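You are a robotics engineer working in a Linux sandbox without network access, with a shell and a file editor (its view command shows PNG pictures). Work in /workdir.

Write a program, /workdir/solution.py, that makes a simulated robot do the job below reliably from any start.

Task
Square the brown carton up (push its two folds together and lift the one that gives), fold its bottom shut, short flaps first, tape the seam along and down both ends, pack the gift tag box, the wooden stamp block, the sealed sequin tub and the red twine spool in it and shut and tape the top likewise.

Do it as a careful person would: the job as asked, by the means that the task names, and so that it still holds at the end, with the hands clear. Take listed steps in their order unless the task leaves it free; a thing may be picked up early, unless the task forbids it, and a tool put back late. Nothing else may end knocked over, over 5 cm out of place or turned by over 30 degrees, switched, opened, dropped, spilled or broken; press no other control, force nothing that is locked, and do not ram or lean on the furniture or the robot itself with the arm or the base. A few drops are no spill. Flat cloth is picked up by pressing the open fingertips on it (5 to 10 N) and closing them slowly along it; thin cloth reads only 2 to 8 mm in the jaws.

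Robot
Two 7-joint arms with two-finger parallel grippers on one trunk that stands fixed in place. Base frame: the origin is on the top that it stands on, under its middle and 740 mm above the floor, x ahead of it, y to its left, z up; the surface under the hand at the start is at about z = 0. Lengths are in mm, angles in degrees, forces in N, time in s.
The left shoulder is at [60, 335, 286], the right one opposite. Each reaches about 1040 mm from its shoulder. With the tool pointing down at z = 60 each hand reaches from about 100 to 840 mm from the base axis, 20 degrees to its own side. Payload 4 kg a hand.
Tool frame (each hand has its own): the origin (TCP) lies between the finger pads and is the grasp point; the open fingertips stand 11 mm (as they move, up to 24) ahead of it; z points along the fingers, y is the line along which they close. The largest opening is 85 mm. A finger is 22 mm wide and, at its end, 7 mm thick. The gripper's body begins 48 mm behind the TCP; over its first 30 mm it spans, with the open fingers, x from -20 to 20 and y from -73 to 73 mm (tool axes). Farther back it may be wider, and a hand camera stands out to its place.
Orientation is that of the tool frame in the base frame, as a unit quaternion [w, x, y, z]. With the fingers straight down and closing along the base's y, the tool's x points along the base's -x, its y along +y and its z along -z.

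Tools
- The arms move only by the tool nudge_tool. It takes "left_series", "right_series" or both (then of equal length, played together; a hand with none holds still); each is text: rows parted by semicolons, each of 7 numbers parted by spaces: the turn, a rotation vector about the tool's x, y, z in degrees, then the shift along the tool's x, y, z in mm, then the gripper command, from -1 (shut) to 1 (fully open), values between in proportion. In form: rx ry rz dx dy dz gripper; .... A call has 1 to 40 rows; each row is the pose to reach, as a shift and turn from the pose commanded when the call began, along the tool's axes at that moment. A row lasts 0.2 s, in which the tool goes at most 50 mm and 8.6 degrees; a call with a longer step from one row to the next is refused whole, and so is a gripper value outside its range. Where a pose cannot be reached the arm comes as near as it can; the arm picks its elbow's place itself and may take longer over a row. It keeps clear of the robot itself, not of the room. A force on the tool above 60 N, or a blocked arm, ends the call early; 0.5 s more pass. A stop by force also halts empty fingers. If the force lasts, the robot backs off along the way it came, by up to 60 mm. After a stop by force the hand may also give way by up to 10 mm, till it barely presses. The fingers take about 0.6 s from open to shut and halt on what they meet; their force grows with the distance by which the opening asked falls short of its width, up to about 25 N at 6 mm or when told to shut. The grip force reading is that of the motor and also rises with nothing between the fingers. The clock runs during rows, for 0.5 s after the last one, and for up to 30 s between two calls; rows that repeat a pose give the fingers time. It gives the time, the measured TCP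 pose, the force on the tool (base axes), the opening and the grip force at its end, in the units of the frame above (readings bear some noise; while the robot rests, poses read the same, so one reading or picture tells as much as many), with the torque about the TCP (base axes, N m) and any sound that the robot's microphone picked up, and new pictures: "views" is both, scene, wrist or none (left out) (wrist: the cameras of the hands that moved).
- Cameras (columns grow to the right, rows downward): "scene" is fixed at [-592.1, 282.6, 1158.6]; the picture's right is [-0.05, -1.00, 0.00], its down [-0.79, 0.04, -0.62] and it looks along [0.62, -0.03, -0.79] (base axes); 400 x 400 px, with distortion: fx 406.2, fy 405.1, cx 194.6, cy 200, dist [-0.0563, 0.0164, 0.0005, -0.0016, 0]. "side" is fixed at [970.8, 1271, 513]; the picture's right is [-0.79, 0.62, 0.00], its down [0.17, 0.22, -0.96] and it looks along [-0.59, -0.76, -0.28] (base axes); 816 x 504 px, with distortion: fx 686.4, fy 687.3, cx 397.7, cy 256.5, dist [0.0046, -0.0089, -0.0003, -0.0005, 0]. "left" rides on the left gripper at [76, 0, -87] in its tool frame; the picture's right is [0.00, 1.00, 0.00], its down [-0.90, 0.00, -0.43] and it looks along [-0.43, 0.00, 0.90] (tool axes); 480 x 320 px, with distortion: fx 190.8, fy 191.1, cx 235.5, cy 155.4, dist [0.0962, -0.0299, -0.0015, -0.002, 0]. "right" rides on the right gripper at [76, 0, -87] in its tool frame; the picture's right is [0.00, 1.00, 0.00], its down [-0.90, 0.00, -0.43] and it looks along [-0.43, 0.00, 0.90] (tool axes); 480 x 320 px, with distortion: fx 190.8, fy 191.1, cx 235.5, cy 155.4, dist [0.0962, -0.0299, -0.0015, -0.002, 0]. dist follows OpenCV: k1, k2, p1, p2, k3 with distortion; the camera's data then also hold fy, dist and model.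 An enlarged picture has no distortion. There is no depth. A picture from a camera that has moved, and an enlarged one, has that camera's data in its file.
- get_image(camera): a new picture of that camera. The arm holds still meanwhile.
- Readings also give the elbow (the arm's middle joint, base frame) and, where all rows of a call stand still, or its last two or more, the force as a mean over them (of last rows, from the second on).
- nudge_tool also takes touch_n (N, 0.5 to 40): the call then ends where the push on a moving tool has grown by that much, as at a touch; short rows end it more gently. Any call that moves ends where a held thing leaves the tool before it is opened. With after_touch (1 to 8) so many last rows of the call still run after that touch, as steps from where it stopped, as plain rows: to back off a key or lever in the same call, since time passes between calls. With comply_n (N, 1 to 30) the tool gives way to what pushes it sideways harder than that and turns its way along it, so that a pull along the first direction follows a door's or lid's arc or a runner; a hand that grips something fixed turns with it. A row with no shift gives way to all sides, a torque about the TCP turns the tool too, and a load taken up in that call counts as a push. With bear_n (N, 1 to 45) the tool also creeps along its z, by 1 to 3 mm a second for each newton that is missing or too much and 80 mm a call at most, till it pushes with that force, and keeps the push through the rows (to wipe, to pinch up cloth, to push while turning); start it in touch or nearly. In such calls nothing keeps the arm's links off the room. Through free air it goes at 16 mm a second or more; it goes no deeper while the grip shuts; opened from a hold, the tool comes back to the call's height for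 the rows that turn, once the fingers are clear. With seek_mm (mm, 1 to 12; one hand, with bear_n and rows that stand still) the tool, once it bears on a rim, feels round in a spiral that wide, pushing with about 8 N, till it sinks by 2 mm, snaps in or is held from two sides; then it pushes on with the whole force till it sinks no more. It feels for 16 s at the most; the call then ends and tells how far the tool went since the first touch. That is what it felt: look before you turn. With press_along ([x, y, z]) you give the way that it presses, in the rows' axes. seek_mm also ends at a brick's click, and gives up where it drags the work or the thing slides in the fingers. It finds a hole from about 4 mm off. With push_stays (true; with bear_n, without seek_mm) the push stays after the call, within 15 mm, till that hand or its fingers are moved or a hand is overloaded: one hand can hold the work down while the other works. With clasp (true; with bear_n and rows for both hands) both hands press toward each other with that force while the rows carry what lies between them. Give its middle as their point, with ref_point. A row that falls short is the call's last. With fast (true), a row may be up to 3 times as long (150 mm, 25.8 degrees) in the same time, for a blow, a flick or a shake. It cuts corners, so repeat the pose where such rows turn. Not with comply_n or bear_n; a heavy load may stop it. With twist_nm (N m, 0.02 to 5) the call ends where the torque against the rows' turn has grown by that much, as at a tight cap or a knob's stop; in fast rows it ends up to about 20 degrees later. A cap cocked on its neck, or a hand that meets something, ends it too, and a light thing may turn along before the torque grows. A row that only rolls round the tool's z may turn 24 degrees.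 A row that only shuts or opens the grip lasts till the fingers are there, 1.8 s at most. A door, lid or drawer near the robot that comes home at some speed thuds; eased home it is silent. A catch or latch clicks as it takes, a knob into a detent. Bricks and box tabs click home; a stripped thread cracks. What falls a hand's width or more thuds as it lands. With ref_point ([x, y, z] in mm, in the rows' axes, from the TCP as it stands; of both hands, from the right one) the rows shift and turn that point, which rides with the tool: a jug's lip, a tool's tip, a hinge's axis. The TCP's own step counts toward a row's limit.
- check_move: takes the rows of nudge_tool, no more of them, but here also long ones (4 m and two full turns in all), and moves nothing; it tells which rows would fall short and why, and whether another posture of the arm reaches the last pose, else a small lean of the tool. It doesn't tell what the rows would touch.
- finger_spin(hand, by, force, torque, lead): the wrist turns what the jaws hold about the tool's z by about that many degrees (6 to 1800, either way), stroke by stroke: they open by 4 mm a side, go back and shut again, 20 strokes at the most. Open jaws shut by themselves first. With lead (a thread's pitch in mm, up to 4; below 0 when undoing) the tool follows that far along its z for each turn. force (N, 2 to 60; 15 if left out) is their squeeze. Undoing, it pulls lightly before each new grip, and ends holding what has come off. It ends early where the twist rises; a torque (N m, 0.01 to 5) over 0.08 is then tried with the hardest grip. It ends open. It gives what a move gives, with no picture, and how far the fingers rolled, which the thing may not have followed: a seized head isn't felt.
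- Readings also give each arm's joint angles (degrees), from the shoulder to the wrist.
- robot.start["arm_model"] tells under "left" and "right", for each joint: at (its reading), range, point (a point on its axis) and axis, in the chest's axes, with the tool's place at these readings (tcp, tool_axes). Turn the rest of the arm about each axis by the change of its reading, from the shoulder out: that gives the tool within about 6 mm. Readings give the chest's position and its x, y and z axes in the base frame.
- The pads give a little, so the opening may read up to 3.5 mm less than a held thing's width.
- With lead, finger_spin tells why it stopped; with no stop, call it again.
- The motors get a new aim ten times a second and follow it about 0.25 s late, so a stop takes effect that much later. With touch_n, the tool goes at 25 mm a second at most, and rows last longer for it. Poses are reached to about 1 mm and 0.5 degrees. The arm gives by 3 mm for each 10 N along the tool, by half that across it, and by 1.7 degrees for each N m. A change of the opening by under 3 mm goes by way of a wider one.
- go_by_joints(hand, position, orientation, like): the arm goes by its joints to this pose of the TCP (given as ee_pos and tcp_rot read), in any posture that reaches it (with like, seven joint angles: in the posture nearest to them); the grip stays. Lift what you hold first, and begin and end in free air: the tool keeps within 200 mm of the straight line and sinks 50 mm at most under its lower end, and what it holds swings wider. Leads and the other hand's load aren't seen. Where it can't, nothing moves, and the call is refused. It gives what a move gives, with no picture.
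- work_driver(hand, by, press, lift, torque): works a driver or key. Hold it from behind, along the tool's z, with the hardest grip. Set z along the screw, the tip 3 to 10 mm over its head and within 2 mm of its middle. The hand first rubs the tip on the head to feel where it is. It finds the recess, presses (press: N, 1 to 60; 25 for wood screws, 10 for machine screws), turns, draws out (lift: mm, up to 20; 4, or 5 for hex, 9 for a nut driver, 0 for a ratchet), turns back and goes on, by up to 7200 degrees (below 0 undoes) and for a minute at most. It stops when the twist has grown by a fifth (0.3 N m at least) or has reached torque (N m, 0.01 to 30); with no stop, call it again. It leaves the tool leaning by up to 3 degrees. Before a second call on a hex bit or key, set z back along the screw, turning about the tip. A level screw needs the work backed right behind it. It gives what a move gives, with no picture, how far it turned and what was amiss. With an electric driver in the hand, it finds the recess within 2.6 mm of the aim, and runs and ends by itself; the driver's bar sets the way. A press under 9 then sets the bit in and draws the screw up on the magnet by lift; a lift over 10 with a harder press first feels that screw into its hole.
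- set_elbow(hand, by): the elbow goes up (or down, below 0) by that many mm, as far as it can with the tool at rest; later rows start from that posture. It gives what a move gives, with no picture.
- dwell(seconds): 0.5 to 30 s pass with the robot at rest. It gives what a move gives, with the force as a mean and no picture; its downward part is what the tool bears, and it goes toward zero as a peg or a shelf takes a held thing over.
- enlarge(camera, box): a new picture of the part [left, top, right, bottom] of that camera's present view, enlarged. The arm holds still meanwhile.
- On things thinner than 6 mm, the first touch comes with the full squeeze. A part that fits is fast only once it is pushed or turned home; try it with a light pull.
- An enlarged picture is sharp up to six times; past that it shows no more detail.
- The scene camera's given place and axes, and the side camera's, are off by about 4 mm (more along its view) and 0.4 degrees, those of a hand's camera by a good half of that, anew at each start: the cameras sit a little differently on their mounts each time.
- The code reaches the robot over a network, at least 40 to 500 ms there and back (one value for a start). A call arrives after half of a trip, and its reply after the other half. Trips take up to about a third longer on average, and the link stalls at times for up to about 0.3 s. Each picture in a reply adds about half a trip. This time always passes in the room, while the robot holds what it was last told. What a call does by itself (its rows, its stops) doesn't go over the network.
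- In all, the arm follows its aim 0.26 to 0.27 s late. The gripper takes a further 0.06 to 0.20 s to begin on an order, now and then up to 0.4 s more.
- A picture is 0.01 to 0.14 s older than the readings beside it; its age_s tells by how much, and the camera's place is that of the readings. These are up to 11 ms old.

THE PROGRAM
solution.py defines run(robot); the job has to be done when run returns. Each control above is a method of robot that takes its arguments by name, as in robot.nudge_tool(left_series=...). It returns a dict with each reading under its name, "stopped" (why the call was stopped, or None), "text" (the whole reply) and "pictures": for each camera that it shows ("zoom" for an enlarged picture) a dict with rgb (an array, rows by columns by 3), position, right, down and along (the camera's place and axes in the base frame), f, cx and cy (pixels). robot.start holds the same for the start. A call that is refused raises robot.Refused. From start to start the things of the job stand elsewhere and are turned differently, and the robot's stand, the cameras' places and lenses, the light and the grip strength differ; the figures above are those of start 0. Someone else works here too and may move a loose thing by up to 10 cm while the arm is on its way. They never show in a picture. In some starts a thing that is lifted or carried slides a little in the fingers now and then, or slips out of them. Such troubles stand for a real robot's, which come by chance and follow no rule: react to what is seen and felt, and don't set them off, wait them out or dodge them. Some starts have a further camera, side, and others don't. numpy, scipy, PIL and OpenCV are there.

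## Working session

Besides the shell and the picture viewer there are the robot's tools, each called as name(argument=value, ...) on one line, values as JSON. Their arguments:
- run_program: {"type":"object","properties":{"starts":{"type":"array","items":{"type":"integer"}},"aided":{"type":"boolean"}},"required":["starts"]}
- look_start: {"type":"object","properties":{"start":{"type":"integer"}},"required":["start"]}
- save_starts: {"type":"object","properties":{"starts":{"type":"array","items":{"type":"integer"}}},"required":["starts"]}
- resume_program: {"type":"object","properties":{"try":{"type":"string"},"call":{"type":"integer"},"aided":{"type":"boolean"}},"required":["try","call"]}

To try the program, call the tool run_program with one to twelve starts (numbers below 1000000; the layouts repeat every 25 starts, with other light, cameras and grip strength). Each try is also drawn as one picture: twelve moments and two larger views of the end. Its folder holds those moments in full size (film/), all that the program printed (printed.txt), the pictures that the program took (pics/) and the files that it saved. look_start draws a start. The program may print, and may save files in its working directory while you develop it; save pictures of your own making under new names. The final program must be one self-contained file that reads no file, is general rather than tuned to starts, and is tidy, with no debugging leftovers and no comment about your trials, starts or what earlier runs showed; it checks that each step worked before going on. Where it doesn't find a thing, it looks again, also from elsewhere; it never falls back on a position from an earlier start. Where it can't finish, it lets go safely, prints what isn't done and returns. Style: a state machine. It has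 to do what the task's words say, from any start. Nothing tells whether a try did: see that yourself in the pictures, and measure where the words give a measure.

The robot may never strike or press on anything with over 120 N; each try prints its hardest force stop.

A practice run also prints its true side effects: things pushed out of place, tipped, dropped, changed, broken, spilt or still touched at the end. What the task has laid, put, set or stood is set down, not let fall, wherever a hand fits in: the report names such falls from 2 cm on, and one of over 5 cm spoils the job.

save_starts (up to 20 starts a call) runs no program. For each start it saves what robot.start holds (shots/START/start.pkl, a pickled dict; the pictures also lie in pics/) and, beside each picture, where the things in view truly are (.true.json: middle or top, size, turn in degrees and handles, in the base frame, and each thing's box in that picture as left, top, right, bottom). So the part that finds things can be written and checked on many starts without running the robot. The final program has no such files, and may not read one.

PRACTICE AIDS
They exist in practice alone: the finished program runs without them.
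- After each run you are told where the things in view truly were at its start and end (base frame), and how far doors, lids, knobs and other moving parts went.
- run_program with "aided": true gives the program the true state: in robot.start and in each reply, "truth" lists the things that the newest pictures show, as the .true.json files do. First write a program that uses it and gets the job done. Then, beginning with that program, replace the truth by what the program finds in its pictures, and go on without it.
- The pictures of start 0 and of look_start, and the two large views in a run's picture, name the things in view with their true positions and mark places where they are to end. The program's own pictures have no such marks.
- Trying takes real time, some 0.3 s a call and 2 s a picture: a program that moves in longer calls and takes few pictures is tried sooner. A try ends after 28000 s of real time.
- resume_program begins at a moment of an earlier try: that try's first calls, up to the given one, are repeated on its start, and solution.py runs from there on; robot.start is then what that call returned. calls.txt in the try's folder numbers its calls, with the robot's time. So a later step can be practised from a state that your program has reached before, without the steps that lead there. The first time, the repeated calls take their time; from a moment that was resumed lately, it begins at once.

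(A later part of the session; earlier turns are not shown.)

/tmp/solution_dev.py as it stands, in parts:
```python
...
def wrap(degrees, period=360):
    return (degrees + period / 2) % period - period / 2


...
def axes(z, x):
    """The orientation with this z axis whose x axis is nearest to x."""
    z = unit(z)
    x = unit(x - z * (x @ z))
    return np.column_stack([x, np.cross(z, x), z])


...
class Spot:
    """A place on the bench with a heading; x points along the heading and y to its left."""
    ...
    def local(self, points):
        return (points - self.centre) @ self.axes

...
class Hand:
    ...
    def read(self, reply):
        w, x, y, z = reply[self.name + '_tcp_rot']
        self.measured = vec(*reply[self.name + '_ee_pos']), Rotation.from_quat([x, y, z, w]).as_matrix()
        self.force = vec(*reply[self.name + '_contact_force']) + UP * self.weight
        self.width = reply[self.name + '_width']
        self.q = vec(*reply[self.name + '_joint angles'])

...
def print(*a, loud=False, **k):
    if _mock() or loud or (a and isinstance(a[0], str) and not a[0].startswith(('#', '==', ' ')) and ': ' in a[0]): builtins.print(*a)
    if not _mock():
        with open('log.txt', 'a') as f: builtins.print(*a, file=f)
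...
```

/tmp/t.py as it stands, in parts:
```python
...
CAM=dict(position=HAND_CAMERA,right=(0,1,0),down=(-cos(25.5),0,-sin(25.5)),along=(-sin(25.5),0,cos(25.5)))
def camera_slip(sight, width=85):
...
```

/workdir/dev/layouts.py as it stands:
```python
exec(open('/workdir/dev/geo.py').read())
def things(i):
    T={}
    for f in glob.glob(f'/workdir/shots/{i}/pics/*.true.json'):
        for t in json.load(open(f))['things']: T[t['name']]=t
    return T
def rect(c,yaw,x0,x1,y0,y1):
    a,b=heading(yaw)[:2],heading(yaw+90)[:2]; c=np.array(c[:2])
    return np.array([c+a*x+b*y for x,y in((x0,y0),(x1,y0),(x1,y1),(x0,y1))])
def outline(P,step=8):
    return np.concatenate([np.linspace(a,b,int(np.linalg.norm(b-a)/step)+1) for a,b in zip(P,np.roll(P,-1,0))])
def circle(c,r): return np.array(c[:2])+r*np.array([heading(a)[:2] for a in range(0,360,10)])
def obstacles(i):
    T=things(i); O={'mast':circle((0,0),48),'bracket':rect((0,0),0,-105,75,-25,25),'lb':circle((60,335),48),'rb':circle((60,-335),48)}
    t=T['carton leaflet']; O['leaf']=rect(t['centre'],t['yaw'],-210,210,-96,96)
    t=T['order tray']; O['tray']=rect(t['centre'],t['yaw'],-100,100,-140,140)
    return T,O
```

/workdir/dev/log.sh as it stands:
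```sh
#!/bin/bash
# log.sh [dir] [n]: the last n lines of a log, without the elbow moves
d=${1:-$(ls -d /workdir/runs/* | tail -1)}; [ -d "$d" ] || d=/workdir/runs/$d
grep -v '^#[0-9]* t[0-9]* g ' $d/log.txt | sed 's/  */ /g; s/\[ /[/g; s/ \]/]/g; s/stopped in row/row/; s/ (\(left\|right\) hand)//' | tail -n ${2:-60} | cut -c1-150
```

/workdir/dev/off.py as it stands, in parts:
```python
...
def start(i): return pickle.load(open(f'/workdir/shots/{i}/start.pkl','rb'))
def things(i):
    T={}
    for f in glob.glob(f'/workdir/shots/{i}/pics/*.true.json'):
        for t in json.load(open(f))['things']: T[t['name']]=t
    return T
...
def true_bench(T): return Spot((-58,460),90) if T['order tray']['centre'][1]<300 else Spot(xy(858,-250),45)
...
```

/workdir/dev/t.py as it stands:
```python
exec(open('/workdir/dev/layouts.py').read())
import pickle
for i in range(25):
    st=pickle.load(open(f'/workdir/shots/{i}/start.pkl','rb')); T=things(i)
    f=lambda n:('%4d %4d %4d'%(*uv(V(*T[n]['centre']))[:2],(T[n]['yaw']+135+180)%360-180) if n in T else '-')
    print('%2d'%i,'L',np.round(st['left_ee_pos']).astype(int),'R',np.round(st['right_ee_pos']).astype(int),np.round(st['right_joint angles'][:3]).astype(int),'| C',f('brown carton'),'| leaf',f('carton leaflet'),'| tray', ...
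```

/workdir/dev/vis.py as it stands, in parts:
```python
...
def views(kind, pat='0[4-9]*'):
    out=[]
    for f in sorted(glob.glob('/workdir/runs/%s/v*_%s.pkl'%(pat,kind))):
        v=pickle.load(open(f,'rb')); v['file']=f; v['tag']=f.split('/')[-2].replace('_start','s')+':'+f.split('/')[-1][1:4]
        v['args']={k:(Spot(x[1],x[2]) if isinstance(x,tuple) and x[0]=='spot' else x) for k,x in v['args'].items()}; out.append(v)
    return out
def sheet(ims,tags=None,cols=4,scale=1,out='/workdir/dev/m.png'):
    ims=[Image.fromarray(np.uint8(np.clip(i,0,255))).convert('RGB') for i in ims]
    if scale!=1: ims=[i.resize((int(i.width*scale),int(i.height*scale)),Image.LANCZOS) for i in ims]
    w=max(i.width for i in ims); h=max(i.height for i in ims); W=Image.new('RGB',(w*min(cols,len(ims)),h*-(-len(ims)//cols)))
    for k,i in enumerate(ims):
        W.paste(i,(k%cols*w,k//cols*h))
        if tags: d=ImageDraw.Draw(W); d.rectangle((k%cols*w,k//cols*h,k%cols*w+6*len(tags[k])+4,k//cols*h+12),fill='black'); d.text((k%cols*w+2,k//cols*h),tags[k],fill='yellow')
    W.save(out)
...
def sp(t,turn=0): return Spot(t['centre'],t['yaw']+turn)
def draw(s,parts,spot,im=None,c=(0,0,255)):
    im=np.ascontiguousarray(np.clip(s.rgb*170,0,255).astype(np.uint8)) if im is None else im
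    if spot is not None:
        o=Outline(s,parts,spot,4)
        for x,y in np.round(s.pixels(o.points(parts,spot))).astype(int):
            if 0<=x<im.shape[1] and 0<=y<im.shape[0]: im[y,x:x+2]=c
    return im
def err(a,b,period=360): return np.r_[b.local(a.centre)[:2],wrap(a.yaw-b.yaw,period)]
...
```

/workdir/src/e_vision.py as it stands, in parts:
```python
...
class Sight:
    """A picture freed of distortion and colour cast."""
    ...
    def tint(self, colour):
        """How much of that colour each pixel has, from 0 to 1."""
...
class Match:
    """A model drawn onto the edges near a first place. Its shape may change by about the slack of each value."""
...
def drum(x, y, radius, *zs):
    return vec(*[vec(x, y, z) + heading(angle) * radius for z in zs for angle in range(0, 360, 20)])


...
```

```bash
cd /workdir; cat > /tmp/t2.py <<'EOF'
__name__='x'; exec(open('/tmp/t.py').read())
def tray_model(dx=0,dy=0):
    corners = [vec(x * (95+dx - 10), y * (135+dy - 10), 6) for x in (1, -1) for y in (1, -1)]
    return [('line', np.concatenate([corner + drum(0, 0, 10, 0)[::3] for corner in corners]))]
def flat_model(dx=0,dy=0): return [('card', box((-260-dx,110+dx),(-125.5-dy,125.5+dy), (1, 8)))]
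for kind,name,turn,model,shape,slack,per in (('flat','brown carton',180,flat_model,(0,0),(5,5),360),('tray','order tray',0,tray_model,(0,0),(5,5),180),('gun',None,0,gun_model,(),(),360)):
  E=[[],[]];S=[];seen=set()
  for v in views(kind,'06[23]*'):
    if name: t=v['truth'].get(name); T=t and sp(t,turn)
    else: t=next((t for n,t in v['truth'].items() if 'gun' in n or 'dispenser' in n),None); T=t and Spot(t['handles'][0],t['yaw'])
    key=(v['tag'][:7],tuple(np.round(v['view']['position'],-1)))
    if not t or key in seen: continue
    seen.add(key)
    s0=Sight({**v['view'],**CAM}); off,c=camera_slip(s0)
    if c<.14: continue
    for k in (0,1):
        s=Sight(v['view']); s.position=s.position+k*(s.axes@(off@s0.axes))
        m=Match(s,model,T,shape,slack); E[k].append(np.r_[err(m.spot,T,per),(m.spot.centre-T.centre)@s.axes[:,:2],m.shape])
  for k in (0,1): e=np.array(E[k]); print(kind,k,len(e),'mean',e.mean(0),'std',e.std(0))
EOF
python3 /tmp/t2.py
```

```text
flat 0 17 mean [-1.6  0.2  0.1 -0.6 -0.3 -1.1  1.2] std [2.5 2.3 0.4 1.5 3.  1.1 1.1]
flat 1 17 mean [-2.9  0.5  0.1 -0.4 -2.2 -1.2  0.9] std [2.7 1.2 0.4 1.9 2.6 1.  0.9]
tray 0 15 mean [-0.1  0.2 -0.1  0.9  2.3  4.4  4.3] std [3.  3.7 0.2 2.7 2.6 1.1 1.6]
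tray 1 15 mean [-0.2  0.7 -0.1  1.4  1.6  3.7  3.8] std [3.3 2.4 0.2 2.2 2.3 1.6 1.9]
gun 0 18 mean [-4.7  0.9 -0.6 -3.9 -0.8] std [2.1 2.7 0.7 3.2 1.5]
gun 1 18 mean [-5.   2.2 -0.7 -3.8 -2. ] std [1.3 1.3 0.6 2.6 1. ]
```

```bash
cd /workdir; cat > /tmp/t2.py <<'EOF'
__name__='x'; exec(open('/tmp/t.py').read())
R=[]
for i in sorted(int(d.split('/')[-1]) for d in glob.glob('/workdir/shots/*')):
    st=start(i)
    for h in ('left','right'):
        s=Sight({**st['pictures'][h],**CAM}); off,c=camera_slip(s); R.append(np.r_[off,c*100,i])
R=np.array(R); g=R[R[:,3]>10]; print(len(g),len(R),np.median(g,0),g.mean(0),g.std(0)); print(R[R[:,3]<=10]); print(np.sort(R[:,3]).round())
EOF
python3 /tmp/t2.py
```

```text
52 60 [ 0.3  0.   1.1 24.8 14. ] [ 0.4 -0.   1.5 24.  15.4] [ 1.9  1.2  2.2  7.8 11.8]
[[ 1.2 -1.   5.3  4.1  2. ]
 [ 2.2  2.2  2.7  9.2  7. ]
 [ 0.   1.3  0.7  0.3  8. ]
 [-2.  -0.3 -0.5  0.5 16. ]
 [-0.8 -2.2  1.5  9.3 25. ]
 [-1.7 -1.7  1.8  9.3 31. ]
 [ 0.7  1.   0.7 -3.9 31. ]
 [-0.2 -1.2  1.8  4.2 56. ]]
[-4.  0.  0.  4.  4.  9.  9.  9. 10. 12. 12. 13. 13. 15. 15. 16. 16. 17. 17. 17. 17. 17. 18. 19. 20. 21. 21. 21. 22. 22. 22. 22. 22. 25. 25. 26. 26. 27. 27. 27. 27. 27.
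 27. 28. 28. 29. 29. 29. 29. 29. 29. 29. 31. 31. 31. 34. 34. 40. 44. 47.]
```

```bash
cd /workdir; cat > /tmp/t2.py <<'EOF'
exec(open('/workdir/dev/vis.py').read())
ims=[];tags=[]
for i in (0,3,6,23,8,12,17,31):
    st=start(i); s=Sight(st['pictures']['scene']); B=true_bench(things(i))
    ims+= [draw(s,[('bare',box(*BENCH,[0]))],B)]; tags+=[str(i)]
for i in (0,3,6,23):
    s=Sight(start(i)['pictures']['scene']); ims+=[np.dstack([s.tint('bare')*255*s.clear]*3)]; tags+=['']
sheet(ims,tags,cols=4)
EOF
python3 /tmp/t2.py
```

```text
(no output)
```

View /workdir/dev/m.png

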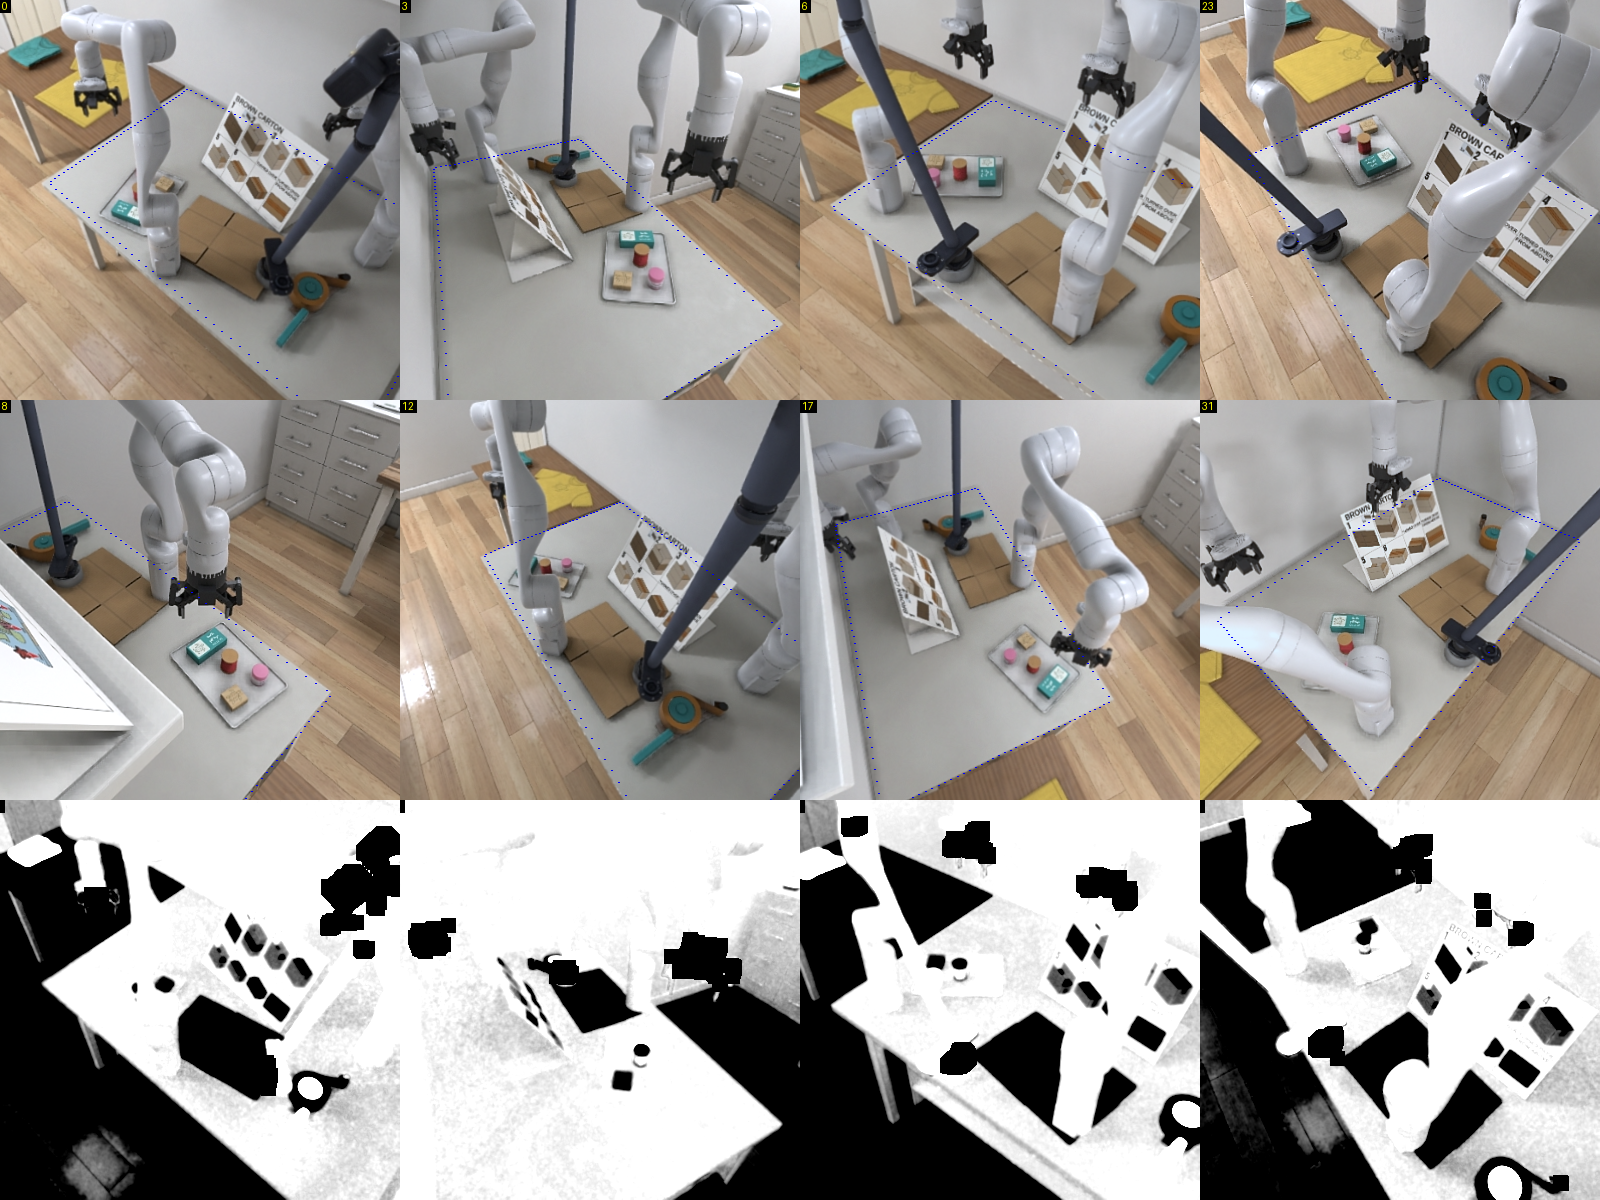

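```bash
cd /workdir; grep -n '==\|: \|hardest' runs/063_start122/log.txt | cut -c1-170 | head -40; dev/log.sh 063_start122 400 | sed -n 1,30p; cat runs/063_start122/printed.txt | head; cat runs/064_start122/log.txt | head -20
```

```text
1:== survey at call 0, t 0
11:== ease_leaflet at call 10, t 15
18:== survey at call 16, t 28
22:== seek_gun at call 20, t 33
25:== clear_tray at call 23, t 38
35:== clear_tray at call 33, t 68
37:== place_flat at call 35, t 70
40:    truth: carton [175, -77, 2] yaw -135 tilt 0, left wall=2
47:#45 t98 n r [235.  196.3 254.9] F [-0.1 -0.5 -0.1] w85 [ -54  -23 -100  114  -18   38 -112]  stopped in row 16 (right hand): the force on the tool passed its limit at 
48:place_flat: stopped in row 16 (right hand): the force on the tool passed its limit at 71 N (the readings are from after the stop)
51:== place_flat at call 47, t 101
56:    truth: carton [175, -77, 2] yaw -135 tilt 0, left wall=2
66:#62 t133 n r [115.5 -77.   23.5] F [-0.4  0.5  0.6] w85 [ -77  -44 -161  102  -22   37  -27]  stopped in row 1 (right hand): touch
70:== place_flat at call 65, t 142
79:    truth: carton [508, -43, 2] yaw -131 tilt 0, left wall=2
98:#93 t182 n r [348.5 -32.   22. ] F [-0.6  0.3  0.2] w85 [ -88  -65 -134   64  -45   67    2]  stopped in row 1 (right hand): touch
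101:#96 t187 n r [430.1 -17.3  24.7] F [-1.2 -0.2 -4.7] w85 [-101  -75 -132   34  -46   84   -9]  stopped in row 3 (right hand): the held thing left the tool
102:== place_flat at call 96, t 187
108:    truth: carton [591, -30, 2] yaw -136 tilt 0, left wall=2
109:== square_up at call 102, t 194
116:#109 t207 n l [726.8 -27.5  22.5] F [0.9 0.4 0.9] w42 [-60  66 -65  98  67  64 -71]  stopped in row 1 (left hand): touch
119:#112 t211 n r [305.8 -34.8  22.1] F [-0.4  0.3  0.9] w42 [ -90  -58 -150   74  -31   57  -10]  stopped in row 1 (right hand): touch
122:#115 t215 n r [324.1 -34.9  23.5] F [ 0.  -0.7  0.4] w42 [ -92  -60 -149   69  -31   60  -10]  stopped in row 1 (right hand): touch
130:#120 t239 n l [544.3 -29.8 158.6] F [ 1.7 -0.8 -0.8] w42 [-64  60 -78 100  32  86 -67]  stopped in row 6 (left hand): the held thing left the tool
137:== roll at call 123, t 246
140:    truth: carton [466, -42, 2] yaw -135 tilt 0, left wall=88.3
165:== fold_short at call 140, t 283
168:    truth: carton [424, -28, 111] yaw -134 tilt 62, front T=1.8
172:#147 t300 n l [527.3  51.  244.8] F [4.3 0.1 5.8] w0 [-40  32 -37  91  -4  84 -43]  stopped in row 20 (left hand): the force on the tool passed its limit at 65 N (the
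174:fold_short: stopped in row 20 (left hand): the force on the tool passed its limit at 65 N (the readings are from after the stop)
177:== fold_short at call 149, t 303
179:    truth: carton [467, -19, 126] yaw -141 tilt 86, left B=23.4, left wall=89.4, right B=21.7
185:    truth: carton [468, -20, 126] yaw -142 tilt 86, left B=138.8, left wall=89.3, right B=136.3
190:== fold_long at call 158, t 328
192:    truth: carton [469, -21, 126] yaw -142 tilt 86, left B=83.5, right B=82.1
196:    truth: carton [469, -21, 126] yaw -141 tilt 86, left B=102.9, left wall=88.6, right B=102.8
204:#172 t354 n r [370.4 128.6 284.4] F [0.1 0.6 2.1] w0 [ -95  -47 -105   70  119  -91  109]  stopped in row 1 (right hand): touch
210:    truth: carton [468, -20, 127] yaw -141 tilt 86, back B=10, left B=102.7, left wall=88.8, right B=102.2
212:    truth: carton [468, -21, 127] yaw -142 tilt 87, back B=24.2, front T=2.5, left B=102.9, left wall=89.3, right B=102.2
214:    truth: carton [467, -21, 127] yaw -141 tilt 87, back B=42, front T=2.4, left B=103.1, left wall=89.3, right B=102.2
== survey at call 0, t 0
#1 t1 n l [625.4 -38.3 380.6] F [0.5 1.3 -1.2] w85 [23 12 57 84 -10 89 -147] 
#2 t3 n l [516.5 14. 409.1] F [-0.3 0.3 -0.4] w85 [32 -1 48 89 -10 93 -148] 
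#4 t7 n l [474.2 23.6 424.1] F [-1. -0.6 0.9] w85 [36 -6 41 91 -8 94 -154] 
#6 t11 n l [385.7 27.6 438.7] F [-0.2 -0.6 0.3] w85 [7 -11 1 93 -9 96 -154] 
#8 t14 n l [281.3 18.5 423.4] F [0.8 0.2 -0.1] w85 [-3 -17 -30 96 -8 98 -162] 
== ease_leaflet at call 10, t 15
#11 t17 n l [299.5 71.2 305.8] F [-0.6 -0.3 1.] w0 [-28 -11 -55 112 -10 73 -166] 
#13 t21 n l [344.9 64.5 198.1] F [-0.6 0.6 0.6] w0 [-82 -26 -85 125 -30 62 -140] 
#14 t22 n l [344.2 65.2 45.2] F [0.2 -0.2 0.6] w0 [-112 -40 -120 138 -64 38 -110] 
#15 t26 n l [363.5 122.9 46.3] F [-0.1 -1.7 1.4] w0 [-113 -44 -120 128 -60 44 -118] 
#16 t28 n l [345.4 65.8 194.7] F [0.4 -0.5 0.9] w0 [-82 -25 -86 125 -29 60 -141] 
== survey at call 16, t 28
#17 t29 n l [344.4 66.8 379.7] F [0.5 -0.6 0.4] w0 [-63 -23 -60 98 -20 93 -150] 
#18 t31 n l [283.5 19.2 424.8] F [0.4 0.1 -0.2] w85 [-44 -28 -43 96 -19 105 -136] 
== seek_gun at call 20, t 33
#21 t36 n l [1.1 -134.7 279.5] F [-1.7 0.1 0.6] w85 [24 -46 -35 135 -54 79 -100] 
== clear_tray at call 23, t 38
#24 t43 n l [580. -97.2 283.1] F [-0.5 0.2 -0.3] w85 [-13 3 16 108 -1 69 -27] 
#27 t51 n l [534.1 44.3 138.5] F [0.8 0.2 -0.1] w24 [-6 20 -4 119 2 42 -53] 
#28 t52 n l [533.5 43.5 99.8] F [-0.2 -0.5 -0.4] w24 [-7 24 -6 121 5 34 -54] 
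#29 t55 n l [534.3 45.5 29.5] F [0.8 -0.2 -0.1] w24 [-6 35 -4 124 5 21 -55] 
#30 t56 n l [534.1 45.4 29.5] F [0.2 0.6 -0.4] w3 [-6 34 -4 125 5 20 -55] 
#31 t64 n l [494.2 424.6 29.8] F [0.8 -2.8 3.8] w3 [25 63 0 54 0 64 -78] 
#32 t67 n l [494.2 424.8 29.7] F [-0.2 0.1 -0.3] w24 [25 63 0 54 0 64 -78] 
#33 t68 n l [494. 424.4 138.6] F [-1. -0.4 -1.2] w24 [26 56 0 47 0 77 -78] 
== clear_tray at call 33, t 68
#34 t70 n l [539.9 279.2 285.8] F [0.2 -1.3 -0.9] w85 [16 33 0 66 0 82 -68] 
== place_flat at call 35, t 70
#36 t76 n l [112.1 -76.4 284.8] F [-0.4 -0.4 0.8] w85 [46 -18 -37 121 -11 73 -132] 
place_flat: stopped in row 16 (right hand): the force on the tool passed its limit at 71 N (the readings are from after the stop)
fold_short: stopped in row 20 (left hand): the force on the tool passed its limit at 65 N (the readings are from after the stop)
hold_seam: the tape gun cannot be run over the carton there
hold_seam: the tape gun cannot be run over the carton there
== over at call 224, t 450 hold_seamcat: runs/064_start122/log.txt: No such file or directory
```

```bash
cd /workdir; cat > /tmp/t2.py <<'EOF'
exec(open('/workdir/dev/vis.py').read())
ims=[];tags=[]
for v in views('layout','063*'):
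    if tags and tags[-1][:7]==v['tag'][:7]: continue
    s=Sight(v['view']); B=true_bench(v['all']); ims+= [draw(s,[('bare',box(*BENCH,[0]))],B)]; tags+=[v['tag']]
sheet(ims,tags,cols=4,scale=.8)
for i in range(25):
    T=things(i); B=true_bench(T); print(i,*[(B.local(vec(*T[n]['centre']))[:2].round().astype(int).tolist(),round(wrap(T[n]['yaw']+t-B.yaw))) if n in T else None for n,t in (('carton leaflet',180),('brown carton',180),('order tray',0))])
EOF
python3 /tmp/t2.py
```

```text
0 ([-594, -529], -9) ([-601, -234], 8) ([-333, -195], 15)
1 ([-673, -508], 11) ([-606, -222], -17) ([-238, -261], -141)
2 ([-643, -540], 19) ([-610, -229], -9) ([-219, -237], 151)
3 ([-638, -490], 0) ([-638, -190], 0) ([-331, -220], 59)
4 ([-685, -469], 11) ([-643, -202], 12) ([-310, -225], 174)
5 ([-659, -465], 7) ([-664, -181], -5) ([-250, -179], -119)
6 ([-672, -519], -7) ([-590, -223], -10) ([-216, -344], 127)
7 ([-688, -490], 0) ([-688, -190], 0) ([-283, -130], 72)
8 ([-606, -452], -2) ([-644, -193], 2) ([-241, -142], 82)
9 ([-638, -490], 0) ([-638, -190], 0) ([-260, -190], -164)
10 ([-667, -455], 0) ([-642, -172], -2) ([-147, -179], 168)
11 ([-674, -512], 1) ([-614, -229], 15) ([-252, -347], 164)
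12 ([-638, -490], 0) ([-638, -190], 0) ([-269, -191], -50)
13 ([-638, -490], 0) ([-638, -190], 0) ([-232, -148], 0)
14 ([-603, -514], 9) ([-612, -223], 15) ([-201, -197], 166)
15 ([-638, -490], 0) ([-638, -190], 0) ([-300, -324], -4)
16 ([-678, -484], 13) ([-680, -215], -12) ([-268, -209], -113)
17 ([-638, -490], 0) ([-638, -190], 0) ([-214, -187], -70)
18 ([-662, -524], -2) ([-666, -223], -25) ([-189, -141], 104)
19 ([-638, -490], 0) ([-638, -190], 0) ([-348, -188], 131)
20 ([-638, -490], 0) ([-638, -190], 0) ([-240, -213], -72)
21 ([-638, -490], 0) ([-638, -190], 0) ([-237, -154], -70)
22 ([-654, -483], 18) ([-683, -173], 0) ([-274, -148], -172)
23 ([-670, -466], 12) ([-621, -209], 6) ([-205, -357], 84)
24 ([-668, -511], 2) ([-678, -198], 14) ([-227, -225], 38)
```

View /workdir/dev/m.png

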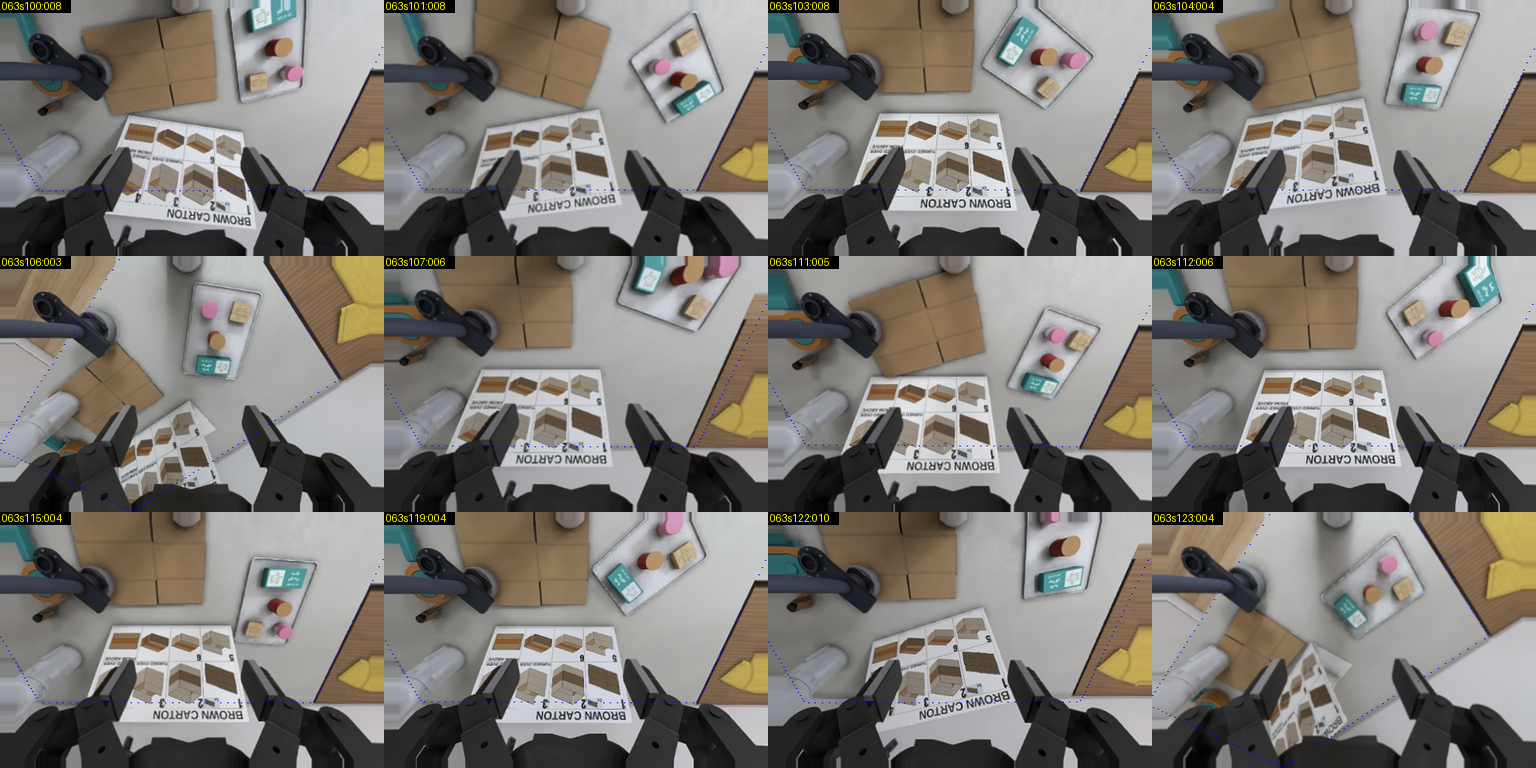

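```bash
cd /workdir; cat > /tmp/t2.py <<'EOF'
exec(open('/workdir/dev/vis.py').read())
V=views('carton','0[56]*'); ims=[];tags=[];seen={}
for v in V:
    a=v['args']; T=v['truth']; g=lambda n: T.get('brown carton '+n,{}).get('now')
    key=(a['stance'],a['shut'],tuple(np.round([(g(n) or 0)/30 for n in ('left bottom flap','front bottom flap','left top flap','front top flap')])))
    seen[key]=seen.get(key,0)+1
    if seen[key]>2: continue
    s=Sight(v['view']); ims.append(np.clip(s.rgb*170,0,255)[:260,60:420]); tags.append(v['tag']+' '+a['stance']+' %s'%a['shut'])
print(len(V),seen); print(V[0]['truth'].keys()); print(V[0]['truth']['brown carton'])
sheet(ims[:20],tags,cols=5)
EOF
python3 /tmp/t2.py
```

```text
57 {('tube', False, (np.float64(0.0), np.float64(0.0), np.float64(0.0), np.float64(0.0))): 5, ('bottom up', False, (np.float64(0.0), np.float64(0.0), np.float64(0.0), np.float64(0.0))): 8, ('bottom up', False, (np.float64(2.0), np.float64(0.0), np.float64(0.0), np.float64(0.0))): 1, ('bottom up', False, (np.float64(3.0), np.float64(0.0), np.float64(0.0), np.float64(0.0))): 5, ('bottom up', True, (np.float64(3.0), np.float64(2.0), np.float64(0.0), np.float64(0.0))): 7, ('bottom up', True, (np.float64(3.0), np.float64(3.0), np.float64(0.0), np.float64(0.0))): 5, ('on its side', False, (np.float64(3.0), np.float64(3.0), np.float64(0.0), np.float64(0.0))): 4, ('upright', False, (np.float64(0.0), np.float64(3.0), np.float64(0.0), np.float64(0.0))): 11, ('upright', False, (np.float64(3.0), np.float64(0.0), np.float64(0.0), np.float64(0.0))): 2, ('upright', False, (np.float64(0.0), np.float64(0.0), np.float64(0.0), np.float64(0.0))): 2, ('upright', False, (np.float64(0.0), np.float64(0.0), np.float64(2.0), np.float64(0.0))): 1, ('upright', True, (np.float64(3.0), np.float64(3.0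), np.float64(3.0), np.float64(2.0))): 1, ('upright', True, (np.float64(3.0), np.float64(3.0), np.float64(3.0), np.float64(3.0))): 2, ('bottom up', False, (np.float64(1.0), np.float64(-0.0), np.float64(0.0), np.float64(0.0))): 1, ('bottom up', True, (np.float64(3.0), np.float64(0.0), np.float64(0.0), np.float64(-0.0))): 2}
dict_keys(['brown carton', 'gift tag box', 'brown carton inside', 'wooden stamp block', 'sealed sequin tub', 'red twine spool', 'brown carton back wall', 'brown carton back bottom flap', 'brown carton back top flap', 'brown carton right wall', 'brown carton right top flap', 'brown carton left wall', 'brown carton right bottom flap', 'brown carton left bottom flap', 'brown carton left top flap', 'carton leaflet'])
{'name': 'brown carton', 'centre': [259.0, 265.0, 2.0], 'size': [220.0, 101.0, 4.0], 'yaw': -135.0, 'tilt': 0, 'foot_top_z': [0.0, 4.0]}
```

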